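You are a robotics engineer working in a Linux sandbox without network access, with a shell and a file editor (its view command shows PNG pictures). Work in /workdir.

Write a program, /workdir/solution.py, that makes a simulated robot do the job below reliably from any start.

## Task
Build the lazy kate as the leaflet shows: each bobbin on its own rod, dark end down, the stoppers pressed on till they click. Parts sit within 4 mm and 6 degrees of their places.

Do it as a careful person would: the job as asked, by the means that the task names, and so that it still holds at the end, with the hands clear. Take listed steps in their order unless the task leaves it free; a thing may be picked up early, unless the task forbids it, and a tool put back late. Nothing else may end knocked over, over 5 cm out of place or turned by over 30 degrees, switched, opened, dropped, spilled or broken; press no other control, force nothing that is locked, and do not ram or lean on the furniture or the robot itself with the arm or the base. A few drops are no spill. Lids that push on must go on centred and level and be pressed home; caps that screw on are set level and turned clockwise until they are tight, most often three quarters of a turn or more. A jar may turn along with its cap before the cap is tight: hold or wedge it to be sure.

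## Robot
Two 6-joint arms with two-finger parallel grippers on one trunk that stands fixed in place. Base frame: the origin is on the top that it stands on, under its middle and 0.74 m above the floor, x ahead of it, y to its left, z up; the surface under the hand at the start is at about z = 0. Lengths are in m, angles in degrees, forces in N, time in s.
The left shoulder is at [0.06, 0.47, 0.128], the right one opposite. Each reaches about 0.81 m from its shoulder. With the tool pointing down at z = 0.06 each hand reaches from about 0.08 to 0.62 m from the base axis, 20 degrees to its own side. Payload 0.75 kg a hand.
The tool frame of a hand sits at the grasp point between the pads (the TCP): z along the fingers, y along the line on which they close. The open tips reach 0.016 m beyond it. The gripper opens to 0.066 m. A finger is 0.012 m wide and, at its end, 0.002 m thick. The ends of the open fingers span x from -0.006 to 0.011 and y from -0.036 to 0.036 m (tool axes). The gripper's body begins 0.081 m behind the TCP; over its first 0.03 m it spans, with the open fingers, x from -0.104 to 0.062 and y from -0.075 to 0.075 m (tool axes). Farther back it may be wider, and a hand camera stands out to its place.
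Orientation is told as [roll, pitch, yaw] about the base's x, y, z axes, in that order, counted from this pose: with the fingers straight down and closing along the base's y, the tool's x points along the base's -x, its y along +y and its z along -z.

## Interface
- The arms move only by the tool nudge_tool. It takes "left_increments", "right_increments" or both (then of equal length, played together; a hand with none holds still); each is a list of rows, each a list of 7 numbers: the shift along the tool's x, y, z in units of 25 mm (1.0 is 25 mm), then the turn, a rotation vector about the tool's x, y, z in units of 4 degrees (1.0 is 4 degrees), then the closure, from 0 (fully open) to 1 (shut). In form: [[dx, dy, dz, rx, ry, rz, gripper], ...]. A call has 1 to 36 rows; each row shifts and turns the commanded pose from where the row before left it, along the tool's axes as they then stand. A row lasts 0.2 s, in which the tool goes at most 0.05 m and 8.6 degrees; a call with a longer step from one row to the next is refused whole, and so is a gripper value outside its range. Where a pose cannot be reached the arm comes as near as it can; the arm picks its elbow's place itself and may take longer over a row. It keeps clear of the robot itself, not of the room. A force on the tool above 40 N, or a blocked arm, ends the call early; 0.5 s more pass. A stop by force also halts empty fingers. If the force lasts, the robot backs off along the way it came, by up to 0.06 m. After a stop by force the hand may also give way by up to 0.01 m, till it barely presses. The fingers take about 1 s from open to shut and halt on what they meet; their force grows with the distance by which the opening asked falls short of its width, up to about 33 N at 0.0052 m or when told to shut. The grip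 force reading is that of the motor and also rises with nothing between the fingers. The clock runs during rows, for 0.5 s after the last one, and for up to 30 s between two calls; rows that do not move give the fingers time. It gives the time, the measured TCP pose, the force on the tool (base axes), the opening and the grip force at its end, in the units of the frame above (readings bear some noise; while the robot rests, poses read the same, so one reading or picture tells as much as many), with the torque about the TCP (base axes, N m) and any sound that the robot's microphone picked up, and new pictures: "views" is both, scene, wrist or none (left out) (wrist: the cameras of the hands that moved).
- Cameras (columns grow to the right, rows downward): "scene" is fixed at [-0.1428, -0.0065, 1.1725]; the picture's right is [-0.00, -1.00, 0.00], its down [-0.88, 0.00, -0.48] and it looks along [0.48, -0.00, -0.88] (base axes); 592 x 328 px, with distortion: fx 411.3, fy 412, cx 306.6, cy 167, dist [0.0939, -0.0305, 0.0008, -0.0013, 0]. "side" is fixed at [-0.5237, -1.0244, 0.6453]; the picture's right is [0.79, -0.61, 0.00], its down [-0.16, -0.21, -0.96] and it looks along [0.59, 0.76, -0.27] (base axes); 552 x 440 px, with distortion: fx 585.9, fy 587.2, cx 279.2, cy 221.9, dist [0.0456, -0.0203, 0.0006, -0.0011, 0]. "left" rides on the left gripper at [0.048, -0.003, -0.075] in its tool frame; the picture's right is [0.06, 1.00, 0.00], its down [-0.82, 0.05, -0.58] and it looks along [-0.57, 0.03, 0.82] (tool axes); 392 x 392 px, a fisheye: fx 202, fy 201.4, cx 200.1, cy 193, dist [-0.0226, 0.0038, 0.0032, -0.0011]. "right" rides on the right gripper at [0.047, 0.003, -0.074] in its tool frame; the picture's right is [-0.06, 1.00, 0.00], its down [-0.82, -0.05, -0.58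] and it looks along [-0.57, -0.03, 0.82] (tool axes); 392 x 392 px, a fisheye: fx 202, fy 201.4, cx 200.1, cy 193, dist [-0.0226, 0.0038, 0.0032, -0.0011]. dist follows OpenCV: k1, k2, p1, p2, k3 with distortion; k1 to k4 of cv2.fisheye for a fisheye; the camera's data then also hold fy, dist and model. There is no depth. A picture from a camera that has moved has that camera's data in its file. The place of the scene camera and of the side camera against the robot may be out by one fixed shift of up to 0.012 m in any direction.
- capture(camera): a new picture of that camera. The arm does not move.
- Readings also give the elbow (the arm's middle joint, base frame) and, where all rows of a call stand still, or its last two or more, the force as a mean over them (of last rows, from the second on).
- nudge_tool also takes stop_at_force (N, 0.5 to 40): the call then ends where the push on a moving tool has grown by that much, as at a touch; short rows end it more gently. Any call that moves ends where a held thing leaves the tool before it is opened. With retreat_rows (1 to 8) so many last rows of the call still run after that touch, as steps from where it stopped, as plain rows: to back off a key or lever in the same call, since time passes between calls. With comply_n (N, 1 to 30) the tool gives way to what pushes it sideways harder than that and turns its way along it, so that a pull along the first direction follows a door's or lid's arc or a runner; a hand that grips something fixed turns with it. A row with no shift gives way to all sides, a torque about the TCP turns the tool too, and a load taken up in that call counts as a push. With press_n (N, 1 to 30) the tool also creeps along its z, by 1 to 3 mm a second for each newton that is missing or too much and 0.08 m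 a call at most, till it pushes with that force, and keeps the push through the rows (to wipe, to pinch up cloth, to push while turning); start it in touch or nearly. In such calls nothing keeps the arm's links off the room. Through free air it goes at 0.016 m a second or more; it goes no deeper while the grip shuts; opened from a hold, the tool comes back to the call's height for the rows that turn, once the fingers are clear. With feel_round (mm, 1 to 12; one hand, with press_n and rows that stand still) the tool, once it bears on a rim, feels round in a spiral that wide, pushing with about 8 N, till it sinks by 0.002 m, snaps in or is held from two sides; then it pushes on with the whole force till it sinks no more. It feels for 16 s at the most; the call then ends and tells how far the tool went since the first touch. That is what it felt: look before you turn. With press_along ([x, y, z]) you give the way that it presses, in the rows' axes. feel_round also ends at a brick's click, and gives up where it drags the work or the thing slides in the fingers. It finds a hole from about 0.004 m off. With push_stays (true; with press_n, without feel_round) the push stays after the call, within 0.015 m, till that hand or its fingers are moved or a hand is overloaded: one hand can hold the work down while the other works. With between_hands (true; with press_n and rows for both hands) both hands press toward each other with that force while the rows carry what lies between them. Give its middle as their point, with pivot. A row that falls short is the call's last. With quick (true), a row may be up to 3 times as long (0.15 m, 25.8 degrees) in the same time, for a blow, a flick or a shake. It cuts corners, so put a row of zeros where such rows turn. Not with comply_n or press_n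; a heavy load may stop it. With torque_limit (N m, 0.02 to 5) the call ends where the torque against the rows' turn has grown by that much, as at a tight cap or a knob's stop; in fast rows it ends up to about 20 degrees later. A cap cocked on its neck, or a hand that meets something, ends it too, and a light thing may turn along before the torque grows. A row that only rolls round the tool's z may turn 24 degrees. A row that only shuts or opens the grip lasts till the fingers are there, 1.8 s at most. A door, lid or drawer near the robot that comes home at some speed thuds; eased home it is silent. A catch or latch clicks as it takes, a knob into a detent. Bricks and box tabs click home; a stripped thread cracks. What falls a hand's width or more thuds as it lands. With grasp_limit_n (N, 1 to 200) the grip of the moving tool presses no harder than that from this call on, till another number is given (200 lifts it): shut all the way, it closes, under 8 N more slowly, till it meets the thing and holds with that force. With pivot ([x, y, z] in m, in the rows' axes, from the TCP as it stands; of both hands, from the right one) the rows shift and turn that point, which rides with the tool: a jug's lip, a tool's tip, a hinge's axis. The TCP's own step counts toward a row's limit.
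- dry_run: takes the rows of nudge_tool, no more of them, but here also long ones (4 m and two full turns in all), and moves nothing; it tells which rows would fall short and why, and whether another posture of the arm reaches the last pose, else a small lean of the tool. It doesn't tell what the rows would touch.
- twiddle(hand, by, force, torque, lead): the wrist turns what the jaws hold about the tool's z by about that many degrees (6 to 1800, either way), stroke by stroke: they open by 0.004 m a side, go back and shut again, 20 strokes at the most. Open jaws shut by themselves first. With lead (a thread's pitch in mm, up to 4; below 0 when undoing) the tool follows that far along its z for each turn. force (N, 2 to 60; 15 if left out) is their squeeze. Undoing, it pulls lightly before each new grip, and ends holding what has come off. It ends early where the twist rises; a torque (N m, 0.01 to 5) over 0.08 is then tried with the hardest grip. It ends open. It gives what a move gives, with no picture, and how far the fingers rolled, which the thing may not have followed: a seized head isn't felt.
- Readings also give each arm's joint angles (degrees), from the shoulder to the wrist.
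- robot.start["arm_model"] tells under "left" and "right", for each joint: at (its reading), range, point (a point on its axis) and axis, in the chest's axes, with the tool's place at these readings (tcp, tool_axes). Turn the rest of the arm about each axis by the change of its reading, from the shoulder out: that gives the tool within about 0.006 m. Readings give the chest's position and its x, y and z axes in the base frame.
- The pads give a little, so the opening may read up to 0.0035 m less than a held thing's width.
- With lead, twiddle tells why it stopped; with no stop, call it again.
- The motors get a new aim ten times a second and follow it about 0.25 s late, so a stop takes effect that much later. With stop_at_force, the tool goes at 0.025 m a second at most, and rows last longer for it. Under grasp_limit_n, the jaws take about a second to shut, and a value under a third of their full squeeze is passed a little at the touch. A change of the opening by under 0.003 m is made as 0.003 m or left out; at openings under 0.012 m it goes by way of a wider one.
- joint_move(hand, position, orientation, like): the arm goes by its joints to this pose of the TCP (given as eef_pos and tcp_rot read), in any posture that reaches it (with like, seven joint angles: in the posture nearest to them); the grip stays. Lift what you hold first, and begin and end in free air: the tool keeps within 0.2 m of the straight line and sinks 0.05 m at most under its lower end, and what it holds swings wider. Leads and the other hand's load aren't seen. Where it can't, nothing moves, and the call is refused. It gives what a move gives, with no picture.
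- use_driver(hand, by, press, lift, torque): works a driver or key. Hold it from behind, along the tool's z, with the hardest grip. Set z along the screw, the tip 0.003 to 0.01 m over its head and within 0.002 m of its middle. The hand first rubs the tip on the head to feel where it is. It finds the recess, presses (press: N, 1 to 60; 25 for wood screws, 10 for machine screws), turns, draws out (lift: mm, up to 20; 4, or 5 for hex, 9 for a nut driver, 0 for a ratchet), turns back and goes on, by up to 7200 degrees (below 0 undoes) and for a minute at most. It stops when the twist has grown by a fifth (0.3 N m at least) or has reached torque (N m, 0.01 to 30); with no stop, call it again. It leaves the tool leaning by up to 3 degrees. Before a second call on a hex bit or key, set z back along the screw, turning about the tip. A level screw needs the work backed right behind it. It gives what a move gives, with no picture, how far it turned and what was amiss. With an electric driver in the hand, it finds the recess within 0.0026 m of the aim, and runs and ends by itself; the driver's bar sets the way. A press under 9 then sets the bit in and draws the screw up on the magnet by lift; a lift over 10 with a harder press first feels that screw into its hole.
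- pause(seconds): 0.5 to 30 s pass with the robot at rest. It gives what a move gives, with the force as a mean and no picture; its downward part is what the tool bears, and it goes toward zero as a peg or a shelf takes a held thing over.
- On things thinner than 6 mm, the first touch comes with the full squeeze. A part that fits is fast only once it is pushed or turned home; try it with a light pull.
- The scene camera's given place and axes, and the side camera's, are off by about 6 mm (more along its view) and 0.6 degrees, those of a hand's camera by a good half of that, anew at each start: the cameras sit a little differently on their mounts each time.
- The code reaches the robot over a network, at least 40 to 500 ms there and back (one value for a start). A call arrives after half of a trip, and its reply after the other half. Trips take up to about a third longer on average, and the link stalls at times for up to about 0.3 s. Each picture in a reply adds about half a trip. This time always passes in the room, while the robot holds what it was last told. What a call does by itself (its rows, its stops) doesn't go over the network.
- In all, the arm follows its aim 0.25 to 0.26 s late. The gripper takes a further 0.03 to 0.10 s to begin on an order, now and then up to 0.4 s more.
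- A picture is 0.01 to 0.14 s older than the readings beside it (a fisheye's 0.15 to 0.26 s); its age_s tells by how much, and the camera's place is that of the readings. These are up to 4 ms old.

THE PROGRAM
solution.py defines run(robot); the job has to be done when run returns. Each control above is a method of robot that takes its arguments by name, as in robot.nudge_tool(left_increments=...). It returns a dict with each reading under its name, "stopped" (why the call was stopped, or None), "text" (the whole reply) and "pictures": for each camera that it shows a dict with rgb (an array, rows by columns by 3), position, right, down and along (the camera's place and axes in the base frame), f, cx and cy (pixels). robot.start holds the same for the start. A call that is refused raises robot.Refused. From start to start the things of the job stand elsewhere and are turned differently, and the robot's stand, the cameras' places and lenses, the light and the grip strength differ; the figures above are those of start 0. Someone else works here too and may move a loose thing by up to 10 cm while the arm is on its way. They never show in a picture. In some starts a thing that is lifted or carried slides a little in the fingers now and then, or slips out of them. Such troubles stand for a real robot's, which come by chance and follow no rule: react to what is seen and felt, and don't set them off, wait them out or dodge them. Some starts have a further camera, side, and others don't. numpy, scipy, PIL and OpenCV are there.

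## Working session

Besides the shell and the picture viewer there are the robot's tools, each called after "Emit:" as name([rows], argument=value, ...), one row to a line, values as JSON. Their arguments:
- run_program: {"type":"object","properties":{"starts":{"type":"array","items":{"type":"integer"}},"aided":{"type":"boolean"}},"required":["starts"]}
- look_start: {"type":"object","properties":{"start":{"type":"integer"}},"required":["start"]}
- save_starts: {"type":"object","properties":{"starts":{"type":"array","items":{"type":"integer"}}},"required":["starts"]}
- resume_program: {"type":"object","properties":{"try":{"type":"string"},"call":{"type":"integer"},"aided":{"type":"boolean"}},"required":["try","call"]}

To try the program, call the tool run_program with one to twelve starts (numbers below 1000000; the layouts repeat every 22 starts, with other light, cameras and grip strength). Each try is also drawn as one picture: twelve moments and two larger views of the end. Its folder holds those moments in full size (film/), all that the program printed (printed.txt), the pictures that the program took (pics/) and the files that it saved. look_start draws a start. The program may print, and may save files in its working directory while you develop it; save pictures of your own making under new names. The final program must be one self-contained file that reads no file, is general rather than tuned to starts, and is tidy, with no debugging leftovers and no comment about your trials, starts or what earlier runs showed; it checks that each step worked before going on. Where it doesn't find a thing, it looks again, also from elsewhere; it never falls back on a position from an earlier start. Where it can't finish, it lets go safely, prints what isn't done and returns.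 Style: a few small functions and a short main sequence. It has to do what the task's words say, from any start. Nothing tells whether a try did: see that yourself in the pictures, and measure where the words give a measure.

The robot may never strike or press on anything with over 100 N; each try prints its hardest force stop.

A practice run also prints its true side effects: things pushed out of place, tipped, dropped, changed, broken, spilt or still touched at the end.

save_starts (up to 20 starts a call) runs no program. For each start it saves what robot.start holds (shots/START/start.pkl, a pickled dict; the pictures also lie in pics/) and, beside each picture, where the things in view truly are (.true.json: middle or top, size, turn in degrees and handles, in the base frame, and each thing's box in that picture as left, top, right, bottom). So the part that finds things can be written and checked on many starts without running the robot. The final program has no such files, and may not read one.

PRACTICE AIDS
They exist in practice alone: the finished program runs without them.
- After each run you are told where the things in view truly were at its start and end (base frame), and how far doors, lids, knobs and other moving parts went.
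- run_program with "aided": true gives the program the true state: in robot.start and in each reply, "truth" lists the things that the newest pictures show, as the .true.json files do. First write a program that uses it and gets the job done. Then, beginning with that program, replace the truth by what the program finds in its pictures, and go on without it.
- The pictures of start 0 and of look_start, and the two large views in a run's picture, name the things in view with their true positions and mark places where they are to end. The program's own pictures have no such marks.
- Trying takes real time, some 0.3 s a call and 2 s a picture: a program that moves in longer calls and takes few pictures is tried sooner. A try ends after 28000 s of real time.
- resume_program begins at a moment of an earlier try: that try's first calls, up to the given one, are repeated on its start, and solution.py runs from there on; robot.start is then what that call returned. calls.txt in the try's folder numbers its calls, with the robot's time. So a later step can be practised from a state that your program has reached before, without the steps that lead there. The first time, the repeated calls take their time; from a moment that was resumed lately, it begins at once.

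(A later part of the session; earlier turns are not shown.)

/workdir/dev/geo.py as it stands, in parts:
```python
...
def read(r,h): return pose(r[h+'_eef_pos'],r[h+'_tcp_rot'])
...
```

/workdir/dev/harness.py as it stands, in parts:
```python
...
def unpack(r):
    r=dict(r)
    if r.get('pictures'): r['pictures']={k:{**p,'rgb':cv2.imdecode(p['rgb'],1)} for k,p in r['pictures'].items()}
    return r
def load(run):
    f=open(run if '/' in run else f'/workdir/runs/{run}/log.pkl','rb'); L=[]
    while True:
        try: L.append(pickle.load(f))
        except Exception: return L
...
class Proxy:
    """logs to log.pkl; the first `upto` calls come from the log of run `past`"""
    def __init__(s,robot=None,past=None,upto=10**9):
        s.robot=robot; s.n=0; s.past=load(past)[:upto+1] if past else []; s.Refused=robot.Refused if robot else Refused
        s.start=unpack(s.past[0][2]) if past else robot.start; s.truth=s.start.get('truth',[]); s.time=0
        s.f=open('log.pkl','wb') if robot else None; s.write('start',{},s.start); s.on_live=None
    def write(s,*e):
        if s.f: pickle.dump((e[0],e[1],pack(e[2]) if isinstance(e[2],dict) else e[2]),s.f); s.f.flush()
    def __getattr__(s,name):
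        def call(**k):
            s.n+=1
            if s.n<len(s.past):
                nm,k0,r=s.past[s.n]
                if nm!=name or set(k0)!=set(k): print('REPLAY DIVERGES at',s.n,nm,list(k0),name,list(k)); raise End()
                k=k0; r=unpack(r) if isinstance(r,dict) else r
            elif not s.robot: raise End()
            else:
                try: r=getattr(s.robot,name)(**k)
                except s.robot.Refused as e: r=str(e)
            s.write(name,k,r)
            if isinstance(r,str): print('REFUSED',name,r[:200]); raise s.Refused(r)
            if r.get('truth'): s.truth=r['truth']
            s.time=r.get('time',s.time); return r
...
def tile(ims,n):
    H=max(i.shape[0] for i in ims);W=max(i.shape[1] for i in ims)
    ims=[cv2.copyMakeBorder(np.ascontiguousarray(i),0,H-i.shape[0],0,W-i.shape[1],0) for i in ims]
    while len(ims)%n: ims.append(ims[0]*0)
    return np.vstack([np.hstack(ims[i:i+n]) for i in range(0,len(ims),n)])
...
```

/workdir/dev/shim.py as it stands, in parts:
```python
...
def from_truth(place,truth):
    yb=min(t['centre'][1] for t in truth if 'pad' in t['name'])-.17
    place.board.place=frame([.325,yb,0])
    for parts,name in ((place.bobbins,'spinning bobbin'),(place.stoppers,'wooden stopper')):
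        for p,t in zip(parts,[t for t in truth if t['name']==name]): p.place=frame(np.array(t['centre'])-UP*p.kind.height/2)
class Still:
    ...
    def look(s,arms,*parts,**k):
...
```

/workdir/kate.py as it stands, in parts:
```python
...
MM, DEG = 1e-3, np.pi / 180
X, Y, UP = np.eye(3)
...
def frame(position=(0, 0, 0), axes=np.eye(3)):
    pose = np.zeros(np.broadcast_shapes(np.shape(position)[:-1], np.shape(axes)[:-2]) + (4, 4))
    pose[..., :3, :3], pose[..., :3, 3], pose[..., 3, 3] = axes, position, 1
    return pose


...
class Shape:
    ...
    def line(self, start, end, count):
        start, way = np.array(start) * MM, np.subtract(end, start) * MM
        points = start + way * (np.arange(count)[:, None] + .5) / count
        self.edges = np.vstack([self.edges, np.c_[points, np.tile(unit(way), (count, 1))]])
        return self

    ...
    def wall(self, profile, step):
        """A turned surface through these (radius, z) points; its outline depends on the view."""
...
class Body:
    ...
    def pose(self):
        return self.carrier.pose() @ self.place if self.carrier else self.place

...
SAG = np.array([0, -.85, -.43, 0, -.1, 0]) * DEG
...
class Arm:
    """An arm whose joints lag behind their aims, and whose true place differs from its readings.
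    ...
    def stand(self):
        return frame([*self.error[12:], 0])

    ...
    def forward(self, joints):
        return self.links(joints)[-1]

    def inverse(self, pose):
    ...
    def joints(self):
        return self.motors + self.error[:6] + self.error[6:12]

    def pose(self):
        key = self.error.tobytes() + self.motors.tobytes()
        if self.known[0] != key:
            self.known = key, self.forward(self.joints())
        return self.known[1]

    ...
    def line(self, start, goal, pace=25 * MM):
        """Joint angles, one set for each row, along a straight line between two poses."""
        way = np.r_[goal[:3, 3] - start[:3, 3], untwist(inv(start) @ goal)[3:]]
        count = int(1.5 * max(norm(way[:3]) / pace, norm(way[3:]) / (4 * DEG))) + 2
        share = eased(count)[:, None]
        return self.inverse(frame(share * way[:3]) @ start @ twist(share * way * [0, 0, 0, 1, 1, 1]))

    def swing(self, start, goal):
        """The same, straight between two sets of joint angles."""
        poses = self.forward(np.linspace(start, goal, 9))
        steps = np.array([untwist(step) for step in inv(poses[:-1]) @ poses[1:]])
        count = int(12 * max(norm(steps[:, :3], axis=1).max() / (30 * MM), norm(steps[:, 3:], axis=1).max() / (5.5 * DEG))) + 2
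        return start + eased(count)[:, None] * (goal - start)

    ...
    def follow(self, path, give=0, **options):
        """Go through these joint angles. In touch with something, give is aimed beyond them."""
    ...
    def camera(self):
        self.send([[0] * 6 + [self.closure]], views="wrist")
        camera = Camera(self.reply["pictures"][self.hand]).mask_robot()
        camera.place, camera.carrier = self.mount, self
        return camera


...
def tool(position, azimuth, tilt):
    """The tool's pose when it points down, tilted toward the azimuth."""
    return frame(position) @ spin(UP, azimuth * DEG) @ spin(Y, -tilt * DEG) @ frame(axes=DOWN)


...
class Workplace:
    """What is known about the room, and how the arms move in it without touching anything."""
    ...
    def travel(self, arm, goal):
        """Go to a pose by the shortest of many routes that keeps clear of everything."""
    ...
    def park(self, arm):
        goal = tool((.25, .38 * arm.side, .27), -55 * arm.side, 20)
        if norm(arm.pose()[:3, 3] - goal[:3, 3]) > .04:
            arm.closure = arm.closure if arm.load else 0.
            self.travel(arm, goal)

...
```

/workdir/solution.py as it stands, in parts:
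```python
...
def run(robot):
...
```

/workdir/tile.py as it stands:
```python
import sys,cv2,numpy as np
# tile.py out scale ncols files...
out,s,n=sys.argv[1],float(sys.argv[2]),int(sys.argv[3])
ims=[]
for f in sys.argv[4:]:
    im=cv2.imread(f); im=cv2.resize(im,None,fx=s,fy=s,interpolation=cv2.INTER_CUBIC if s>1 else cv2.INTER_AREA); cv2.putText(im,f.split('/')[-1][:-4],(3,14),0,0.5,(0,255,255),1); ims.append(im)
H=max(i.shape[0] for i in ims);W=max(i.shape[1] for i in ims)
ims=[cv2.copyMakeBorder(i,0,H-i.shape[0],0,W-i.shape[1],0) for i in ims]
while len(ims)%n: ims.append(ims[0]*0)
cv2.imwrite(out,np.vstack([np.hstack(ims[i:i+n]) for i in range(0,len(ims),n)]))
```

```bash
cd /workdir; head -c 9000 runs/014_start0/printed.txt
```

```text
rod left 0 0
    [8] rod est-true [-2.9 -0.1 -0.4] lean 1.9 true 0 fit 515 0.69
    [10] rod est-true [-1.9 -0.2 -0.9] lean 0.9 true 0 fit 388 0.68
    [12] rod est-true [-2.3 -0.6 -1.2] lean 1.0 true 0 fit 343 0.64
  pick miss [-0.3 -0.5  0.4]
  width 0.0067
    [15] rod est-true [-2.1 -0.7 -1.4] lean 1.1 true 1 fit 388 0.62
  present 7.473190848371537 -40.44346987482381
    [19] rod est-true [-0.8  0.3  0.2] lean 0.4 true 1 fit 1511 0.60
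    [22] rod est-true [-0.6  0.8  0.8] lean 0.6 true 1 fit 1498 0.63
  hover [-1.3  0.9  9.8]
    [25] rod est-true [-0.3  0.6  0.1] lean 0.2 true 1 fit 1447 0.64
  hover [-0.5  0.1  4.1]
    [28] rod est-true [-0.8  0.5  0.7] lean 0.9 true 1 fit 1362 0.64
  land [-0.3  0.2 -6.3] [ 0.7 -1.   1.6]
    [31] rod est-true [ 0.7 -0.4  0.5] lean 0.4 true 1 fit 1238 0.61
  lower [ -0.7   0.5 -20.5] [0.  0.1 1.2] 1.9090959104164224e-06
    [35] rod est-true [ 0.5 -0.5  1.7] lean 1.5 true 0 fit 1717 0.64
done 35 ([0.325, 0.02, 0.092], 0, [0.017, 0.167])
felt pad left 1 0
    [39] felt pad est-true [ 1.6  0.3 -0.4] lean 0.6 true 0 fit 693 0.66
    [41] felt pad est-true [ 1.5  0.2 -0.2] lean 0.6 true 0 fit 531 0.64
    [43] felt pad est-true [ 1.4  0.1 -0.1] lean 0.6 true 0 fit 341 0.59
  pick miss [ 1.4 -0.4 -0.5]
  width 0.0356
    [46] felt pad est-true [ 0.8 -0.3 -1.6] lean 4.1 true 0 fit 588 0.64
  present 1.5109796586823045 -39.37365496860346
    [50] felt pad est-true [-0.4 -0.2  1.5] lean 6.1 true 6 fit 1698 0.71
    [50] rod est-true [0.1 0.1 0.7] lean 0.4 true 0 fit 1698 0.71
    [53] felt pad est-true [-0.3  0.2  1.4] lean 0.5 true 1 fit 1670 0.71
    [53] rod est-true [0.2 0.4 0.6] lean 0.3 true 0 fit 1670 0.71
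  hover [-1.6 -2.1  9.8]
    [56] felt pad est-true [ 0.2 -0.5  1.2] lean 0.4 true 0 fit 1657 0.71
    [56] rod est-true [0.2 0.2 0.6] lean 0.4 true 0 fit 1657 0.71
  hover [-1.4 -0.1  2.6]
    [59] felt pad est-true [ 0.8 -1.   1.3] lean 0.2 true 0 fit 1610 0.71
    [59] rod est-true [0.1 0.4 0.6] lean 0.3 true 0 fit 1610 0.71
  hover [1.9 0.2 3.7]
    [62] felt pad est-true [-0.5 -0.6  1.2] lean 0.6 true 1 fit 1632 0.70
    [62] rod est-true [0.1 0.3 0.7] lean 0.4 true 0 fit 1632 0.70
  hover [-2.4  0.3  4.5]
    [65] felt pad est-true [ 0.  -0.   1.3] lean 0.4 true 1 fit 1611 0.71
    [65] rod est-true [0.1 0.4 0.7] lean 0.2 true 0 fit 1611 0.71
  hover [-0.2 -1.6  2.6]
    [68] felt pad est-true [ 0.2 -0.1  1.7] lean 0.4 true 1 fit 1608 0.71
    [68] rod est-true [0.2 0.2 0.7] lean 0.4 true 0 fit 1608 0.71
  hover [-0.9  0.8  3. ]
    [71] felt pad est-true [ 0.  -0.6  1.1] lean 0.6 true 1 fit 1645 0.70
    [71] rod est-true [0.3 0.2 0.7] lean 0.4 true 0 fit 1645 0.70
  hover [-0.3 -1.9  2.3]
    [74] felt pad est-true [ 0.9 -1.4  1.1] lean 0.4 true 0 fit 1629 0.70
    [74] rod est-true [0.3 0.2 0.7] lean 0.3 true 0 fit 1629 0.70
  hover [1.4 0.9 4.4]
    [77] felt pad est-true [ 0.1 -0.7  1.4] lean 0.5 true 0 fit 1652 0.70
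    [77] rod est-true [0.4 0.3 0.9] lean 0.3 true 0 fit 1652 0.70
  hover [-1.4 -0.5  4.5]
    [80] felt pad est-true [ 0.6 -0.6  1.6] lean 0.5 true 1 fit 1617 0.71
    [80] rod est-true [0.3 0.3 0.9] lean 0.3 true 0 fit 1617 0.71
  hover [1.3 0.4 1.7]
    [83] felt pad est-true [ 0.1 -0.5  1.5] lean 1.0 true 1 fit 1622 0.71
    [83] rod est-true [0.3 0.2 0.9] lean 0.3 true 0 fit 1622 0.71
  land [-0.8 -1.  -6.5] [-0.3 -0.1  0.7]
    [86] felt pad est-true [-0.1 -0.   1.5] lean 0.7 true 1 fit 1371 0.64
    [86] rod est-true [0.2 0.2 1.1] lean 0.1 true 0 fit 1371 0.64
  lower [ -0.9  -1.  -40.6] [ 0.1 -0.4  1.9] 0.14666179061327134
    [89] felt pad est-true [-0.2 -0.5  1.3] lean 0.4 true 1 fit 1185 0.62
    [89] rod est-true [-0.3  0.7  1. ] lean 0.7 true 0 fit 1185 0.62
  lower [  0.2  -0.1 -75.7] [ 0.5 -0.4  2.2] 0.6792219386506887
    [92] felt pad est-true [-0.5 -0.5  0.7] lean 0.3 true 1 fit 1014 0.63
    [92] rod est-true [ 0.3 -0.7  1.2] lean 0.9 true 1 fit 1014 0.63
  lower [  -1.2    0.  -111.5] [-0.1  0.   1.7] 0.8566256905916486
    [95] felt pad est-true [-0.5  0.3  0.8] lean 0.5 true 0 fit 959 0.60
    [95] rod est-true [0.4 0.3 1.2] lean 0.1 true 0 fit 959 0.60
  lower [  -1.3    0.1 -121.4] [-0.4 -1.4  1.3] 0.12547372483693178
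    [99] felt pad est-true [0.1 0.3 8.1] lean 0.7 true 0 fit 1496 0.62
done 99 ([0.325, 0.021, 0.043], 0, [0.039, 0.047])
grey bobbin left 0 28
    [103] grey bobbin est-true [ 0.1 -0.7  0.1] lean 0.6 true 0 fit 342 0.72
    [105] grey bobbin est-true [ 0.2 -0.7 -0.1] lean 0.8 true 0 fit 335 0.61
    [107] grey bobbin est-true [-0.1  0.5 -0.1] lean 0.5 true 0 fit 323 0.57
  pick miss [ 1.6 -1.3  0.9]
  width 0.0429
    [110] grey bobbin est-true [ 0.2  0.  -0.4] lean 0.7 true 1 fit 261 0.71
  present 3.2271516806290563 -79.35414444124827
    [114] grey bobbin est-true [0.3 0.3 0.3] lean 2.3 true 3 fit 1581 0.72
    [114] rod est-true [0.2 0.6 0.4] lean 0.5 true 0 fit 1581 0.72
    [117] grey bobbin est-true [0.8 0.  1. ] lean 0.3 true 0 fit 1628 0.73
    [117] rod est-true [0.2 0.5 0.5] lean 0.5 true 0 fit 1628 0.73
  hover [-1.9  1.   8.6]
    [120] grey bobbin est-true [0.5 0.1 0.5] lean 0.6 true 0 fit 1604 0.72
    [120] rod est-true [0.2 0.6 0.5] lean 0.5 true 0 fit 1604 0.72
  hover [-0.1 -0.9  4. ]
    [123] grey bobbin est-true [0.6 0.6 0.1] lean 0.5 true 0 fit 1607 0.71
    [123] rod est-true [0.3 0.8 0.5] lean 0.6 true 0 fit 1607 0.71
  hover [-0.5 -0.   0.6]
    [126] grey bobbin est-true [0.8 0.7 0. ] lean 0.5 true 0 fit 1607 0.72
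    [126] rod est-true [ 0.  -0.1  0.5] lean 0.6 true 0 fit 1607 0.72
  land [-0.6 -0.3 -4.5] [ 0.1 -0.6  1.1]
    [129] grey bobbin est-true [0.3 0.  0.1] lean 1.0 true 1 fit 1605 0.71
    [129] rod est-true [0.  0.5 0.5] lean 0.3 true 0 fit 1605 0.71
  lower [  0.8   0.2 -39.4] [ 0.2 -0.1  0.8] 0.310925327691738
    [132] grey bobbin est-true [-0.   0.2  0.1] lean 0.7 true 1 fit 1588 0.70
    [132] rod est-true [0.4 0.2 0.5] lean 0.2 true 0 fit 1588 0.70
  lower [  1.    0.2 -72.3] [-0.1  0.8  0.4] 0.24485700464035948
    [135] grey bobbin est-true [ 0.8 -0.2  0.6] lean 0.4 true 1 fit 1442 0.72
    [135] rod est-true [ 0.5 -0.1  0.5] lean 0.4 true 0 fit 1442 0.72
  lower [   0.7   -0.1 -104.8] [ 1.  -0.4  0.9] 0.39264351987584556
    [138] grey bobbin est-true [ 0.9  0.6 -0.3] lean 0.4 true 1 fit 1332 0.73
    [138] rod est-true [0.7 0.2 0.3] lean 0.5 true 0 fit 1332 0.73
  lower [   0.9   -0.3 -116.6] [ 0.5 -0.8  0.7] 0.5366621609866024
    [142] grey bobbin est-true [ 0.1 -0.2  0.4] lean 0.3 true 0 fit 1699 0.70
done 142 ([0.325, 0.02, 0.097], 0, [0.047, 0.147])
stopper left 3 28
    [146] stopper est-true [ 0.  -0.3 -0.3] lean 1.5 true 0 fit 378 0.59
    [148] stopper est-true [ 0.1  0.1 -0.3] lean 2.2 true 0 fit 301 0.68
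    [150] stopper est-true [-0.5  0.6  0. ] lean 2.7 true 0 fit 318 0.68
  pick miss [ 1.  -0.3  0.1]
  width 0.0242
    [153] stopper est-true [-0.4 -0.3 -0.5] lean 2.9 true 0 fit 237 0.58
  present 7.083991390371044 -60.7803848040641
    [157] stopper est-true [-0.4  0.1  0.5] lean 1.2 true 3 fit 1726 0.69
    [157] rod est-true [ 0.3 -0.   0.8] lean 0.3 true 0 fit 1726 0.69
    [160] stopper est-true [-0.1  0.7 -0. ] lean 1.3 true 1 fit 1724 0.72
    [160] rod est-true [0.2 0.2 0.8] lean 0.2 true 0 fit 1724 0.72
  hover [-0.5 -0.6  7.2]
    [163] stopper est-true [-0.7  0.8  0.3] lean 0.2 true 3 fit 1727 0.72
    [163] rod est-true [0.  0.4 0.8] lean 0.1 true 0 fit 1727 0.72
  hover [ 0.6 -0.4  4.5]
    [166] stopper est-true [-0.4  1.   0.3] lean 0.0 true 2 fit 1689 0.72
    [166] rod est-true [0.2 1.4 0.8] lean 0.3 true 0 fit 1689 0.72
  land [-0.4 -1.  -5.4] [0.3 0.2 1.2]
    [169] stopper est-true [-0.2  1.   0.5] lean 0.7 true 2 fit 1664 0.72
    [169] rod est-true [-0.   0.7  0.8] lean 0.3 true 0 fit 1664 0.72
press 2 [ -1.2  -0.7 -11.3] [1.3 0.3 1.1] [] ([0.324, 0.02, 0.169], 2, [0.156, 0.183])
    [172] stopper est-true [-0.1  0.8  0. ] lean 1.8 true 1 fit 1658 0.71
    [172] rod est-true [0.2 1.5 0.8] lean 0.3 true 0 fit 1658 0.71
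press 5 [ -1.   -1.4 -11.7] [ 1.9 -2.6 12.8] [] ([0.324, 0.019, 0.169], 1, [0.156, 0.182])
    [175] stopper est-true [-0.3  0.5  0. ] lean 2.3 true 1 fit 1668 0.71
    [175] rod est-true [0.1 1.4 0.8] lean 0.2 true 1 fit 1668 0.71
press 8 [ -1.1  -1.6 -12.7] [ 1.7 -3.  14.7] ['heard: snap'] ([0.324, 0.019, 0.168], 1, [0.155, 0.181])
    [178] stopper est-true [-0.3  0.5 -0.1] lean 2.6 true 1 fit 1672 0.71
    [178] rod est-true [0.1 1.4 0.8] lean 0.2 true 1 fit 1672 0.71
press 12 [ -1.1  -1.4 -12.8] [ 2.3 -1.6 18.6] [] ([0.324, 0.019, 0.168], 1, [0.155, 0.181])
    [181] stopper est-true [-0.8  0.3  0.3] lean 3.1 true 1 fit 1660 0.69
    [181] rod est-true [1.3 0.1 0.8] lean 0.5 true 1 fit 1660 0.69
press 16 [ -2.9  -0.9 -12.5] [ 1.5 -0.8 21.5] [] ([0.324, 0.02, 0.168], 1, [0.155, 0.181])
    [184] stopper est-true [ 0.4  1.  -4.4] lean 4.0 true 1 fit 1705 0.66
    [184] rod est-true [1.1 0.2 0.8] lean 0.5 true 1 fit 1705 0.66
press 20 [ -3.1  -0.1 -17.2] [ 1.  -1.6 23.6] [] ([0.323, 0.02, 0.168], 1, [0.155, 0.181])
    [187
```

View /workdir/runs/014_start0/film.png

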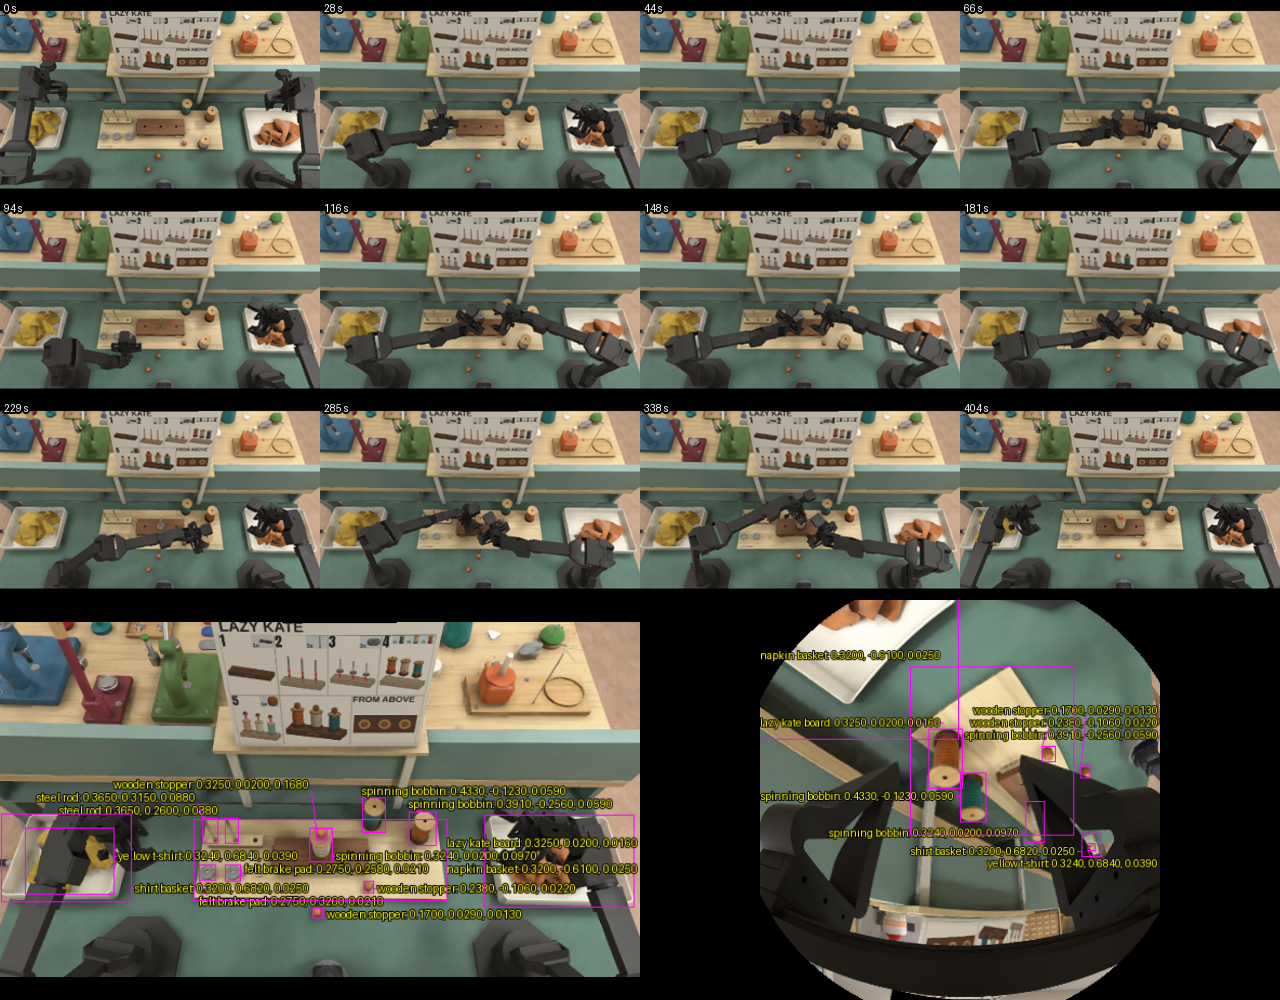

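```bash
cd /workdir
cp solution.py dev/s014.py; cat > dev/r1.py <<'E'
from shim import *
import s014,io,contextlib,time
os.makedirs('/tmp/rp',exist_ok=True); os.chdir('/tmp/rp')
pr=Proxy(None,past='014_start0'); s014.Proxy=lambda r:pr; s014.spy=lambda r:None
old=Arm.learn_lag
np.set_printoptions(precision=2,suppress=True,linewidth=200)
def ll(s):
    a=s.inverse(s.stand()@s.aim); print(pr.n,'aim-mot',(a-s.motors)/DEG,'mot',s.motors/DEG,'err',(s.error[:6]+s.error[6:12])/DEG,s.trend.round(0),file=sys.stderr); old(s)
Arm.learn_lag=ll
t=time.time()
with contextlib.redirect_stdout(io.StringIO()):
    try: s014.run(None)
    except End: pass
print(time.time()-t)
E
cd dev; python3 r1.py 2>&1 | cut -c1-220
```

```text
9 aim-mot [ 0.01  0.06 -0.1   1.03 -0.13 -0.91] mot [ -62.84  -76.27  117.64   65.85   44.73 -108.41] err [-0.08 -0.01 -0.24 -0.99  0.73 -1.41] [ 1.  1.  1.  1. -1. -1.]
11 aim-mot [ 0.04 -0.17 -0.86 -0.03  0.01  0.29] mot [ -59.32  -72.11  116.47   69.92   40.84 -110.86] err [-0.18  0.09 -0.29 -0.86  0.78 -1.65] [ 1.  1. -1.  1. -1. -1.]
20 aim-mot [-0.12 -0.22 -0.14  0.46 -0.39 -0.3 ] mot [-66.9  -64.02  95.2   49.36  24.67 -64.33] err [-0.25 -0.18 -0.29 -0.96  1.03 -1.66] [-1.  1.  1.  1. -1. -1.]
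23 aim-mot [-0.08 -0.16 -0.21 -0.19 -0.32  0.46] mot [-67.01 -63.43  95.88  52.99  23.73 -68.07] err [-0.35 -0.29 -0.29 -1.08  1.26 -1.63] [-1.  1.  1.  1. -1. -1.]
40 aim-mot [-0.2   0.37 -0.15  0.6   0.26 -0.69] mot [ -84.97  -67.13  124.66   73.99   57.94 -139.77] err [-0.27 -0.3  -0.21 -1.27  0.83 -1.3 ] [ 1.  1.  1.  1. -1. -1.]
42 aim-mot [ 0.06  0.43 -0.9   0.52  0.25 -0.38] mot [ -81.39  -63.65  124.27   79.2    55.78 -142.72] err [-0.23 -0.26 -0.19 -1.3   0.73 -1.26] [ 1.  1. -1.  1. -1. -1.]
51 aim-mot [ 0.11 -0.22  0.05  0.14 -0.63  0.3 ] mot [-69.48 -72.25  95.59  60.38  28.28 -72.74] err [ 0.02 -0.28 -0.23 -1.33  0.83 -1.13] [-1.  1.  1.  1. -1. -1.]
54 aim-mot [ 0.01 -0.05 -0.36  0.   -0.35  0.28] mot [-69.07 -71.94  96.92  62.84  26.84 -74.85] err [ 0.05 -0.28 -0.2  -1.25  0.83 -1.16] [-1.  1.  1.  1. -1. -1.]
57 aim-mot [-0.02 -0.19 -0.11  0.3  -0.4   0.05] mot [-68.96 -71.69  96.32  61.94  26.88 -73.72] err [ 0.02 -0.32 -0.2  -1.4   0.83 -0.92] [-1.  1.  1.  1. -1. -1.]
60 aim-mot [ 0.08  0.04 -0.07  0.89 -0.83 -0.57] mot [-69.21 -72.22  96.62  61.34  27.36 -73.11] err [ 0.05 -0.31 -0.21 -1.41  0.89 -0.92] [-1.  1.  1.  1. -1. -1.]
63 aim-mot [ 0.1  -0.07 -0.06  0.53 -0.68 -0.24] mot [-69.15 -71.71  96.41  62.44  27.03 -74.09] err [ 0.03 -0.34 -0.16 -1.36  0.84 -0.96] [-1.  1.  1.  1. -1. -1.]
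66 aim-mot [-0.    0.04 -0.32  0.47 -0.48 -0.3 ] mot [-68.81 -72.04  97.    62.5   26.2  -73.89] err [ 0.03 -0.33 -0.17 -1.4   0.9  -0.91] [-1.  1.  1.  1. -1. -1.]
69 aim-mot [ 0.11 -0.17 -0.08  1.16 -0.56 -1.07] mot [-68.9  -71.71  96.43  61.12  26.28 -72.35] err [ 0.05 -0.33 -0.18 -1.31  0.88 -1.02] [-1.  1.  1.  1. -1. -1.]
72 aim-mot [-0.02 -0.02 -0.25  0.85 -0.41 -0.76] mot [-68.54 -72.11  96.82  61.77  25.84 -72.86] err [ 0.02 -0.3  -0.18 -1.25  0.86 -1.06] [-1.  1.  1.  1. -1. -1.]
75 aim-mot [ 0.09  0.11 -0.34  0.26 -0.43  0.32] mot [-68.82 -72.33  96.83  61.17  26.11 -73.02] err [ 0.04 -0.33 -0.19 -1.36  0.86 -0.93] [-1.  1.  1.  1. -1. -1.]
78 aim-mot [-0.03 -0.23 -0.23  0.27 -0.34  0.2 ] mot [-68.68 -71.72  96.57  61.56  26.15 -72.85] err [ 0.07 -0.3  -0.17 -1.25  0.8  -1.04] [-1.  1.  1.  1. -1. -1.]
104 aim-mot [-0.03 -0.09 -1.55  0.43 -0.09 -0.19] mot [-74.82 -35.18  51.49  -6.94  29.01  12.15] err [ 0.2  -0.32 -0.08 -1.21  0.44 -1.18] [-0.  1. -1.  1. -0.  1.]
106 aim-mot [ 0.03 -0.16 -1.46 -0.07 -0.2  -0.09] mot [-75.1  -29.51  44.    -5.69  30.21  10.89] err [ 0.21 -0.35 -0.06 -1.3   0.61 -1.12] [-1.  1. -1.  1.  1. -1.]
115 aim-mot [-0.13 -0.17 -0.07 -0.6  -0.73  0.64] mot [-52.34 -72.64  82.81 -30.4   40.05  45.02] err [ 0.32 -0.41 -0.08 -1.3   0.68 -1.03] [-1.  1.  1. -1. -1.  1.]
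118 aim-mot [-0.04 -0.1  -0.17 -0.4  -0.55  0.33] mot [-52.39 -72.48  83.88 -32.05  38.41  46.91] err [ 0.35 -0.38  0.02 -1.39  0.55 -0.93] [-1.  1.  1. -1. -1.  1.]
121 aim-mot [ 0.03 -0.32 -0.39 -0.47 -0.37  0.49] mot [-52.3  -72.13  83.88 -31.91  38.6   46.66] err [ 0.33 -0.39  0.09 -1.48  0.43 -0.85] [-1.  1.  1. -1. -1.  1.]
147 aim-mot [-0.01  0.01 -0.47  0.87 -0.93 -0.96] mot [-84.97 -73.05 111.27   3.54  33.49  -4.92] err [ 0.43 -0.23 -0.43 -1.9   0.67 -0.53] [ 1.  1. -1.  1. -1.  1.]
149 aim-mot [-0.03  0.14 -0.75  0.78 -0.79 -0.56] mot [-84.86 -68.48 111.13   4.13  29.59  -6.5 ] err [ 0.36 -0.24 -0.5  -1.9   0.72 -0.44] [ 1.  1. -1.  1. -1. -1.]
158 aim-mot [-0.08 -2.    0.45  0.12 -1.04 -0.02] mot [-60.19 -58.67  59.87   1.71  69.38   0.54] err [ 0.34 -0.23 -0.28 -1.28  0.77 -0.97] [-1. -1.  1.  1. -1. -1.]
161 aim-mot [-0.13 -0.48  0.06  0.38 -0.48 -0.37] mot [-59.98 -59.78  62.35   1.22  66.39   1.03] err [ 0.36 -0.22 -0.25 -1.3   0.72 -0.96] [-1.  1.  1.  1. -1. -1.]
14.332334756851196
```

```bash
cd /workdir; python3 - <<'E'
s=open('dev/harness.py').read()
s=s.replace("""                try: r=getattr(s.robot,name)(**k)
""","""                t=time.time()
                try: r=getattr(s.robot,name)(**k); s.wall.append((time.time()-t,r.get('time',s.time)-s.time,len(r.get('pictures') or ())))
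""").replace("s.robot=robot; s.n=0;","s.robot=robot; s.wall=[]; s.n=0;")
s+='''def timing(p):
    W=np.array(p.wall); c=np.linalg.lstsq(np.c_[np.ones(len(W)),W[:,1:]],W[:,0],rcond=None)[0]; print('wall %.0f s: per call %.2f, per sim s %.2f, per picture %.2f; pictures %d'%(W[:,0].sum(),*c,W[:,2].sum()))
'''
open('dev/harness.py','w').write(s)
E
cat > solution.py <<'E'
import sys; sys.path.insert(0,'/workdir/dev')
from shim import *
def run(robot):
    t0=time.time(); robot=Proxy(robot); P=Workplace(robot); from_truth(P,robot.truth); A=P.arms[0]; rng=np.random.default_rng(1)
    for a in P.arms: P.park(a)
    P.look(P.arms); np.set_printoptions(precision=2,suppress=True,linewidth=200)
    G=tool(P.base.pose()[:3,3]+(0,0,.18),-40,52); P.travel(A,G); A.lag=SAG+np.array([0,0,0,0,0,0])
    for mode in ('eased','const4','two','one','big'):
        E=[];Q=[]
        for i in range(8):
            goal=frame(rng.normal(size=3)*.001)@G; back=UP*(.012 if mode!='big' else .02); away=frame(back)@goal
            way=A.inverse(away)-A.inverse(goal); extra=np.where(way<-1e-5,-1,1)*np.maximum(np.abs(way)/2,DEG); turning=A.inverse(away)+extra; q=A.inverse(goal)
            head=A.swing(A.joints(),turning)
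            if mode=='eased': tail=np.vstack([np.linspace(turning,A.inverse(away),5),A.line(away,goal,4*MM)])
            elif mode=='const4': tail=np.vstack([np.linspace(turning,A.inverse(away),3),np.linspace(A.inverse(away),q,4)[1:]])
            elif mode=='two': tail=np.array([turning,turning,(turning+q)/2,q])
            elif mode=='one': tail=np.array([turning,turning,q])
            else: tail=np.vstack([[turning],np.linspace(turning,q,5)])
            A.follow(np.vstack([head,tail])); E.append((A.forward(A.motors)-A.forward(A.meant))[:3,3]*1e3); Q.append((A.motors-A.meant)/DEG)
        print(mode,np.mean(E,0),np.std(E,0),np.mean(Q,0),np.std(Q,0))
    for i in range(3): A.camera()
    timing(robot); print(t0,time.time())
E
```

```text
(no output)
```

Emit:
run_program(starts=[0,3], aided=true)

```text
start 0: the program ran to its end; ended at 126 s after 50 calls; force stops 0; side effects: none; picture: runs/015_start0/film.png
truly, at the start (base frame, m): steel rod middle [0.365, 0.205, 0.088], turned -90.0 degrees; felt brake pad middle [0.275, 0.19, 0.021], turned -90.0 degrees; spinning bobbin middle [0.391, -0.256, 0.059], turned 178.0 degrees; steel rod middle [0.365, 0.26, 0.088], turned -90.0 degrees; felt brake pad middle [0.275, 0.258, 0.021], turned -90.0 degrees; spinning bobbin middle [0.233, -0.207, 0.059], turned 131.0 degrees; steel rod middle [0.365, 0.315, 0.088], turned -90.0 degrees; felt brake pad middle [0.275, 0.326, 0.021], turned -90.0 degrees; spinning bobbin middle [0.433, -0.123, 0.059], turned -177.0 degrees; wooden stopper middle [0.103, 0.077, 0.013], turned -178.0 degrees; wooden stopper middle [0.238, -0.106, 0.022], turned -93.0 degrees; wooden stopper middle [0.17, 0.029, 0.013], turned 54.0 degrees; napkin basket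 middle [0.32, -0.61, 0.025], turned -90.0 degrees; yellow t-shirt middle [0.324, 0.684, 0.039], its own corners (two of the hem, then the upper outer ends) [[0.265, 0.678, 0.006], [0.306, 0.683, 0.005], [0.361, 0.586, 0.005], [0.278, 0.76, 0.005]], the middle of its top edge [0.417, 0.677, 0.005], 20% lying open; shirt basket middle [0.32, 0.682, 0.025], turned -90.0 degrees; button coverer lever middle [0.723, 0.64, 0.346], turned to -0.0 degrees (shut 0.0, open 75.0)
truly, at the end (base frame, m): steel rod middle [0.365, 0.205, 0.088], turned -90.0 degrees; felt brake pad middle [0.275, 0.19, 0.021], turned -90.0 degrees; spinning bobbin middle [0.391, -0.256, 0.059], turned 178.0 degrees; steel rod middle [0.365, 0.26, 0.088], turned -90.0 degrees; felt brake pad middle [0.275, 0.258, 0.021], turned -90.0 degrees; spinning bobbin middle [0.233, -0.207, 0.059], turned 131.0 degrees; steel rod middle [0.365, 0.315, 0.088], turned -90.0 degrees; felt brake pad middle [0.275, 0.326, 0.021], turned -90.0 degrees; spinning bobbin middle [0.433, -0.123, 0.059], turned -177.0 degrees; wooden stopper middle [0.103, 0.077, 0.013], turned -178.0 degrees; wooden stopper middle [0.238, -0.106, 0.022], turned -93.0 degrees; wooden stopper middle [0.17, 0.029, 0.013], turned 54.0 degrees; lazy kate base middle [0.325, 0.02, 0.024], turned -90.0 degrees; lazy kate board middle [0.325, 0.02, 0.016], turned -90.0 degrees; leaflet middle [0.528, 0.006, 0.473], turned -89.0 degrees; napkin basket middle [0.32, -0.61, 0.025], turned -90.0 degrees
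truly, parts that move: button coverer lever turns from 0 (shut) to 75 (open) degrees: -0 at the start, -0 to -0 on the way, -0 at the end
eased [-1.24  0.08  0.17] [0.6  0.46 0.54] [-0.17 -0.1   0.08  0.05  0.17 -0.37] [0.08 0.12 0.21 0.28 0.21 0.37]
const4 [-1.89  0.36  0.28] [0.84 0.51 0.49] [-0.2  -0.23  0.27  0.16  0.01 -0.51] [0.12 0.06 0.17 0.36 0.16 0.38]
two [-1.37  1.19 -0.08] [1.18 1.21 0.69] [-0.15 -0.28  0.45  0.55 -0.01 -1.02] [0.19 0.24 0.37 0.5  0.22 0.72]
one [-1.59  0.41  1.39] [1.09 1.31 1.38] [-0.18 -0.29  0.11 -0.16  0.19 -0.31] [0.16 0.25 0.4  0.65 0.21 0.78]
big [-1.88  0.1   0.91] [0.86 0.86 0.49] [-0.27 -0.21  0.14  0.23  0.2  -0.7 ] [0.16 0.18 0.2  0.43 0.2  0.48]
wall 73 s: per call 0.19, per sim s 0.49, per picture 0.24; pictures 5
1798742481.557724 1798742555.321447

start 3: the program ran to its end; ended at 121 s after 50 calls; force stops 0; side effects: none; picture: runs/015_start3/film.png
truly, at the start (base frame, m): steel rod middle [0.365, 0.255, 0.088], turned -90.0 degrees; felt brake pad middle [0.275, 0.24, 0.021], turned -90.0 degrees; spinning bobbin middle [0.345, -0.196, 0.059], turned 149.0 degrees; steel rod middle [0.365, 0.31, 0.088], turned -90.0 degrees; felt brake pad middle [0.275, 0.308, 0.021], turned -90.0 degrees; spinning bobbin middle [0.224, -0.117, 0.059], turned 61.0 degrees; steel rod middle [0.365, 0.365, 0.088], turned -90.0 degrees; felt brake pad middle [0.275, 0.376, 0.021], turned -90.0 degrees; spinning bobbin middle [0.467, 0.07, 0.055], turned 8.0 degrees; wooden stopper middle [0.178, 0.138, 0.013], turned 151.0 degrees; wooden stopper middle [0.219, 0.045, 0.022], turned 94.0 degrees; wooden stopper middle [0.217, -0.031, 0.022], turned -153.0 degrees; napkin basket middle [0.32, -0.56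, 0.025], turned -90.0 degrees; leaflet middle [0.522, 0.083, 0.473], turned -92.0 degrees; lazy kate base middle [0.325, 0.07, 0.024], turned -90.0 degrees; lazy kate board middle [0.325, 0.07, 0.016], turned -90.0 degrees
truly, at the end (base frame, m): steel rod middle [0.365, 0.255, 0.088], turned -90.0 degrees; felt brake pad middle [0.275, 0.24, 0.021], turned -90.0 degrees; spinning bobbin middle [0.345, -0.196, 0.059], turned 149.0 degrees; steel rod middle [0.365, 0.31, 0.088], turned -90.0 degrees; felt brake pad middle [0.275, 0.308, 0.021], turned -90.0 degrees; spinning bobbin middle [0.224, -0.117, 0.059], turned 61.0 degrees; steel rod middle [0.365, 0.365, 0.088], turned -90.0 degrees; felt brake pad middle [0.275, 0.376, 0.021], turned -90.0 degrees; spinning bobbin middle [0.467, 0.07, 0.055], turned 8.0 degrees; wooden stopper middle [0.178, 0.138, 0.013], turned 151.0 degrees; wooden stopper middle [0.219, 0.045, 0.022], turned 94.0 degrees; wooden stopper middle [0.217, -0.031, 0.022], turned -153.0 degrees; lazy kate base middle [0.325, 0.07, 0.024], turned -90.0 degrees; lazy kate board middle [0.325, 0.07, 0.016], turned -90.0 degrees; leaflet middle [0.522, 0.083, 0.473], turned -92.0 degrees; napkin basket middle [0.32, -0.56, 0.025], turned -90.0 degrees
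eased [-1.67  0.5   1.46] [0.53 0.58 0.43] [-0.14 -0.35  0.1  -0.57  0.14  0.5 ] [0.05 0.12 0.1  0.14 0.24 0.17]
const4 [-0.87  1.9   1.93] [0.3  0.37 0.38] [-0.01 -0.5   0.15 -0.73  0.28  0.6 ] [0.06 0.08 0.1  0.45 0.16 0.48]
two [-0.86  1.6   1.81] [0.46 0.47 0.51] [ 0.04 -0.45  0.07 -1.12  0.23  0.96] [0.1  0.11 0.13 0.27 0.13 0.38]
one [-0.93  1.15  1.76] [0.46 0.72 0.48] [-0.05 -0.37  0.03 -0.77  0.31  0.53] [0.11 0.13 0.18 0.39 0.16 0.33]
big [-0.8   1.47  1.66] [0.55 0.23 0.48] [-0.   -0.4   0.04 -0.95  0.32  0.8 ] [0.08 0.08 0.07 0.44 0.21 0.43]
wall 72 s: per call 0.16, per sim s 0.52, per picture 0.25; pictures 5
1798742481.517621 1798742554.9555948
```

```bash
cd /workdir/dev; python3 - <<'E'
from harness import *
L=load('014_start0'); ims=[]
def crop(i,cam,cx,cy,h=55,s=4):
    for j in (i,i-1):
        r=L[j][2]
        if r.get('pictures') and cam in r['pictures']: im=unpack(r)['pictures'][cam]['rgb'][...,::-1]; break
    return cv2.resize(im[cy-h:cy+h,cx-h:cx+h],None,fx=s,fy=s,interpolation=cv2.INTER_CUBIC)
ims=[crop(146,'left',200,160),crop(163,'left',200,170),crop(163,'right',200,193),crop(195,'left',200,150),crop(178,'right',200,193),crop(187,'right',200,193),crop(62,'left',200,170),crop(62,'right',200,193)]
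cv2.imwrite('/workdir/v/a.png',tile(ims,4))
E
cd ..; python3 tile.py v/b.png 0.75 2 runs/014_start0/looks/{0062,0099,0123,0142}.jpg
```

```text
(no output)
```

View /workdir/v/a.png

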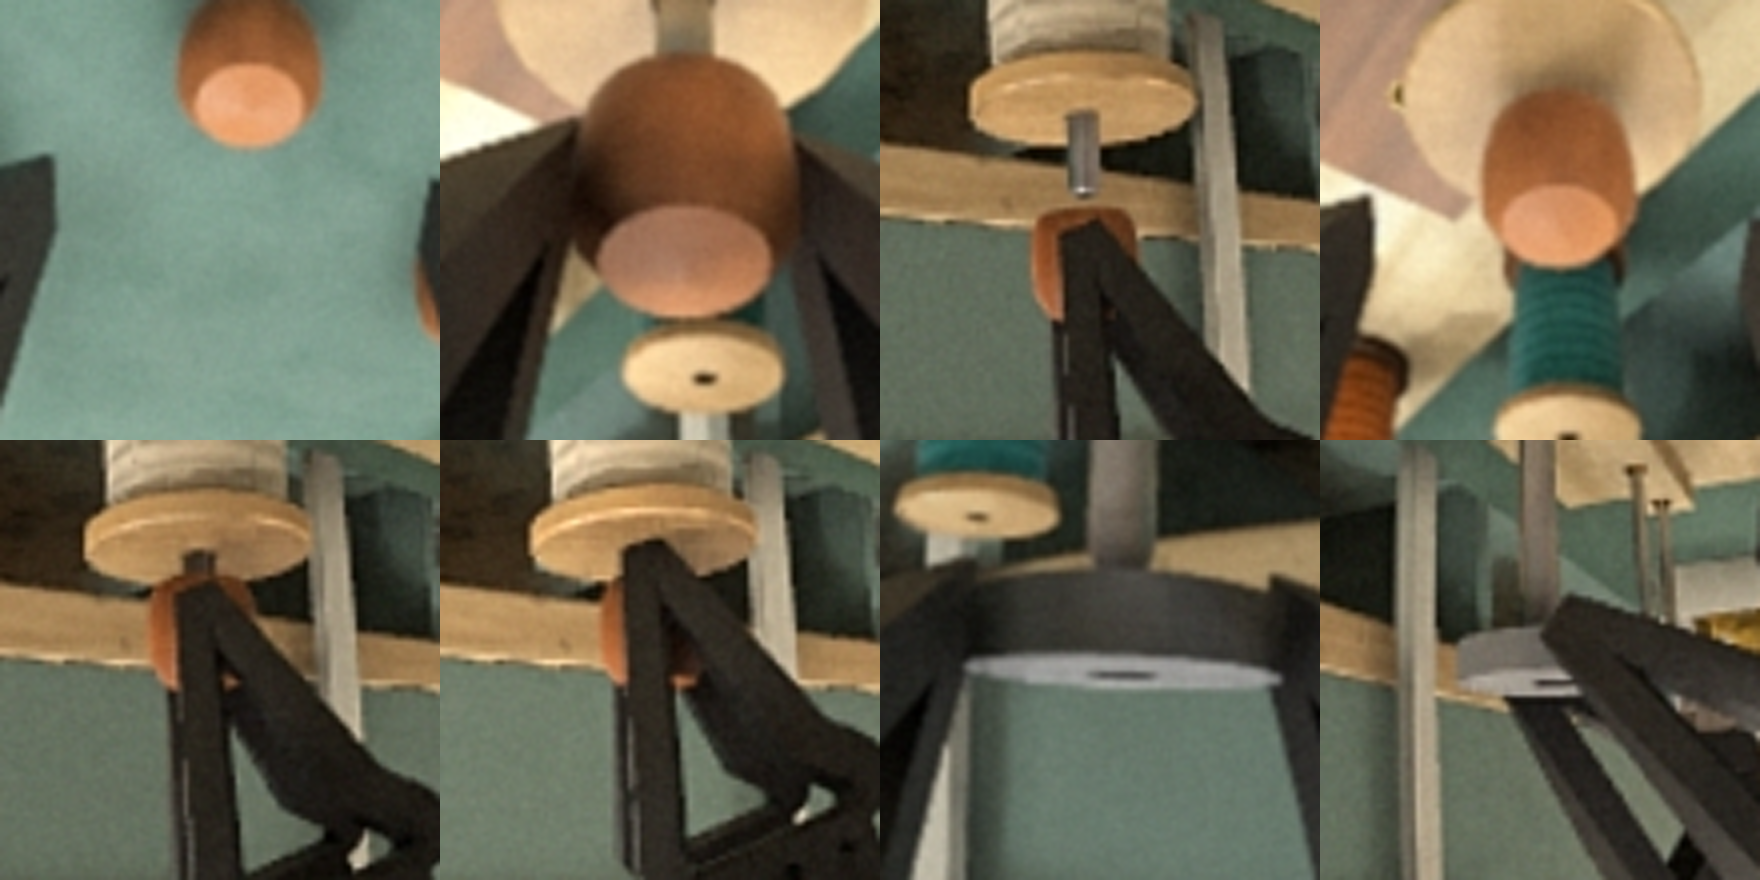

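View /workdir/v/b.png

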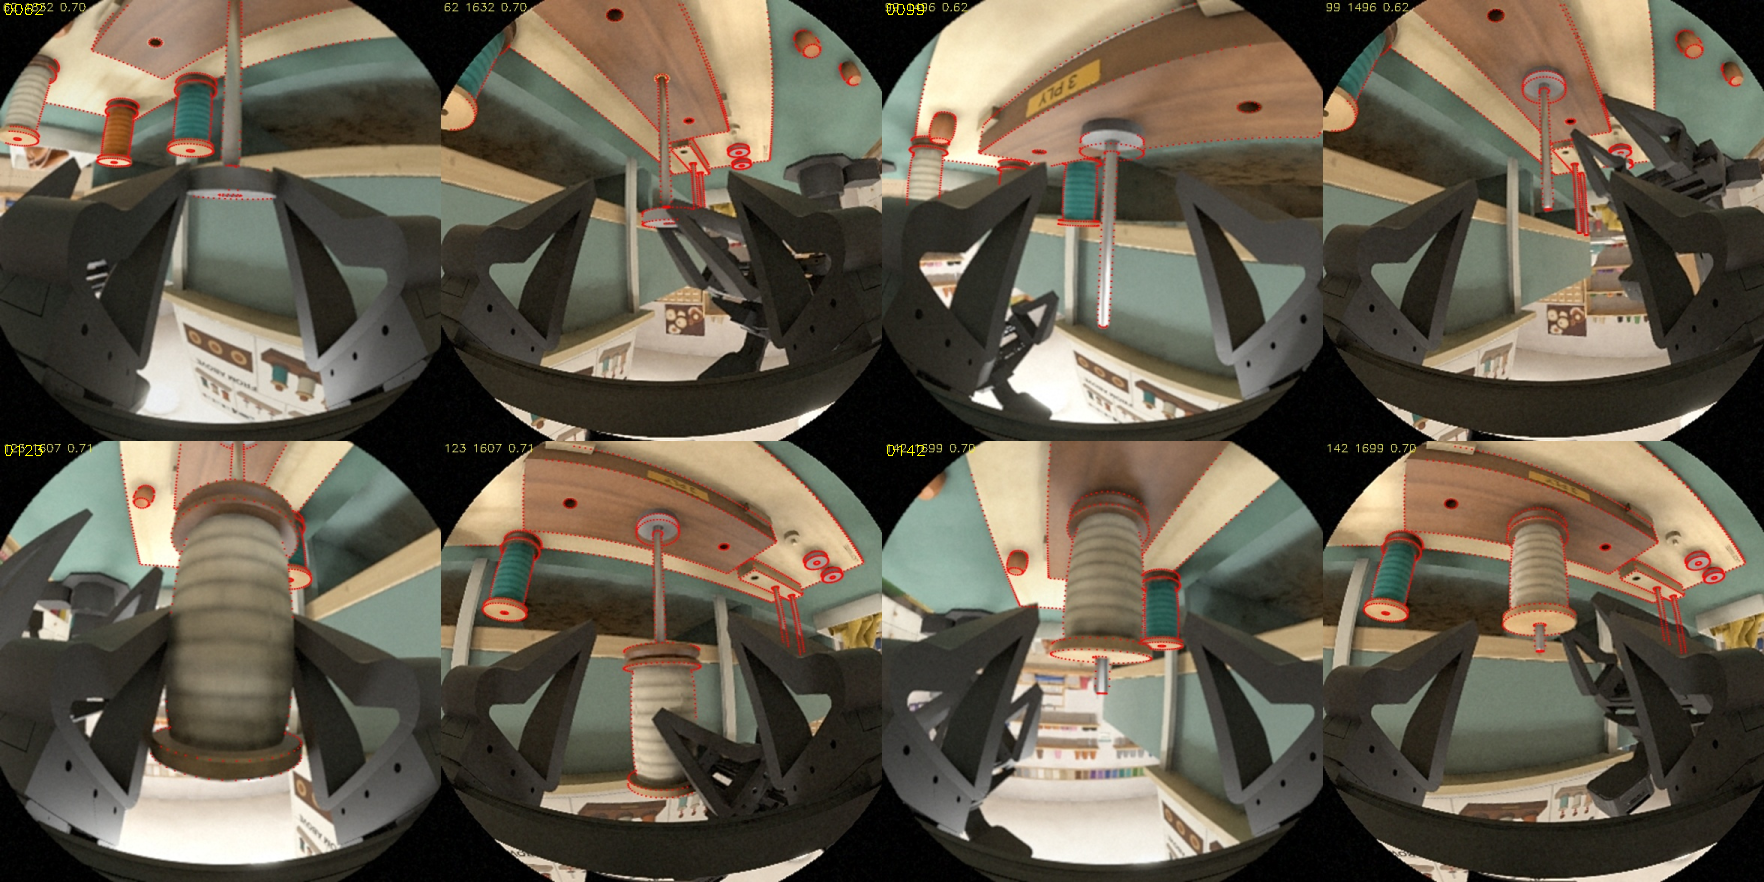

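```bash
cd /workdir; cat > solution.py <<'E'
import sys; sys.path.insert(0,'/workdir/dev')
from shim import *
def run(robot):
    robot=Proxy(robot); P=Workplace(robot); from_truth(P,robot.truth); keep=[]
    for p in P.bobbins+P.stoppers: p.place=None
    def snap(cams):
        for c in cams: keep.append((c.carrier.hand,c.pose(),c.carrier.reply['pictures'][c.carrier.hand],robot.truth))
    for a in P.arms[::-1]: P.park(a)
    snap(P.look(P.arms)); out=['%d %.2f'%P.last]
    keep.append(('scene',None,robot.capture(camera='scene')['pictures']['scene'],robot.truth))
    for a in P.arms:
        for pos,az,tilt in (((.2,.16,.24),-75,25),((.3,.26,.24),-5,10),((.17,.05,.2),-20,30)):
            P.travel(a,tool(np.array(pos)*(1,a.side,1),az*a.side,tilt)); snap(P.look([a])); out.append('%d %.2f'%P.last)
        P.park(a)
    pickle.dump((P.board.place,robot.start['truth'],keep),open('views.pkl','wb')); print(out); timing(robot)
E
```

```text
(no output)
```

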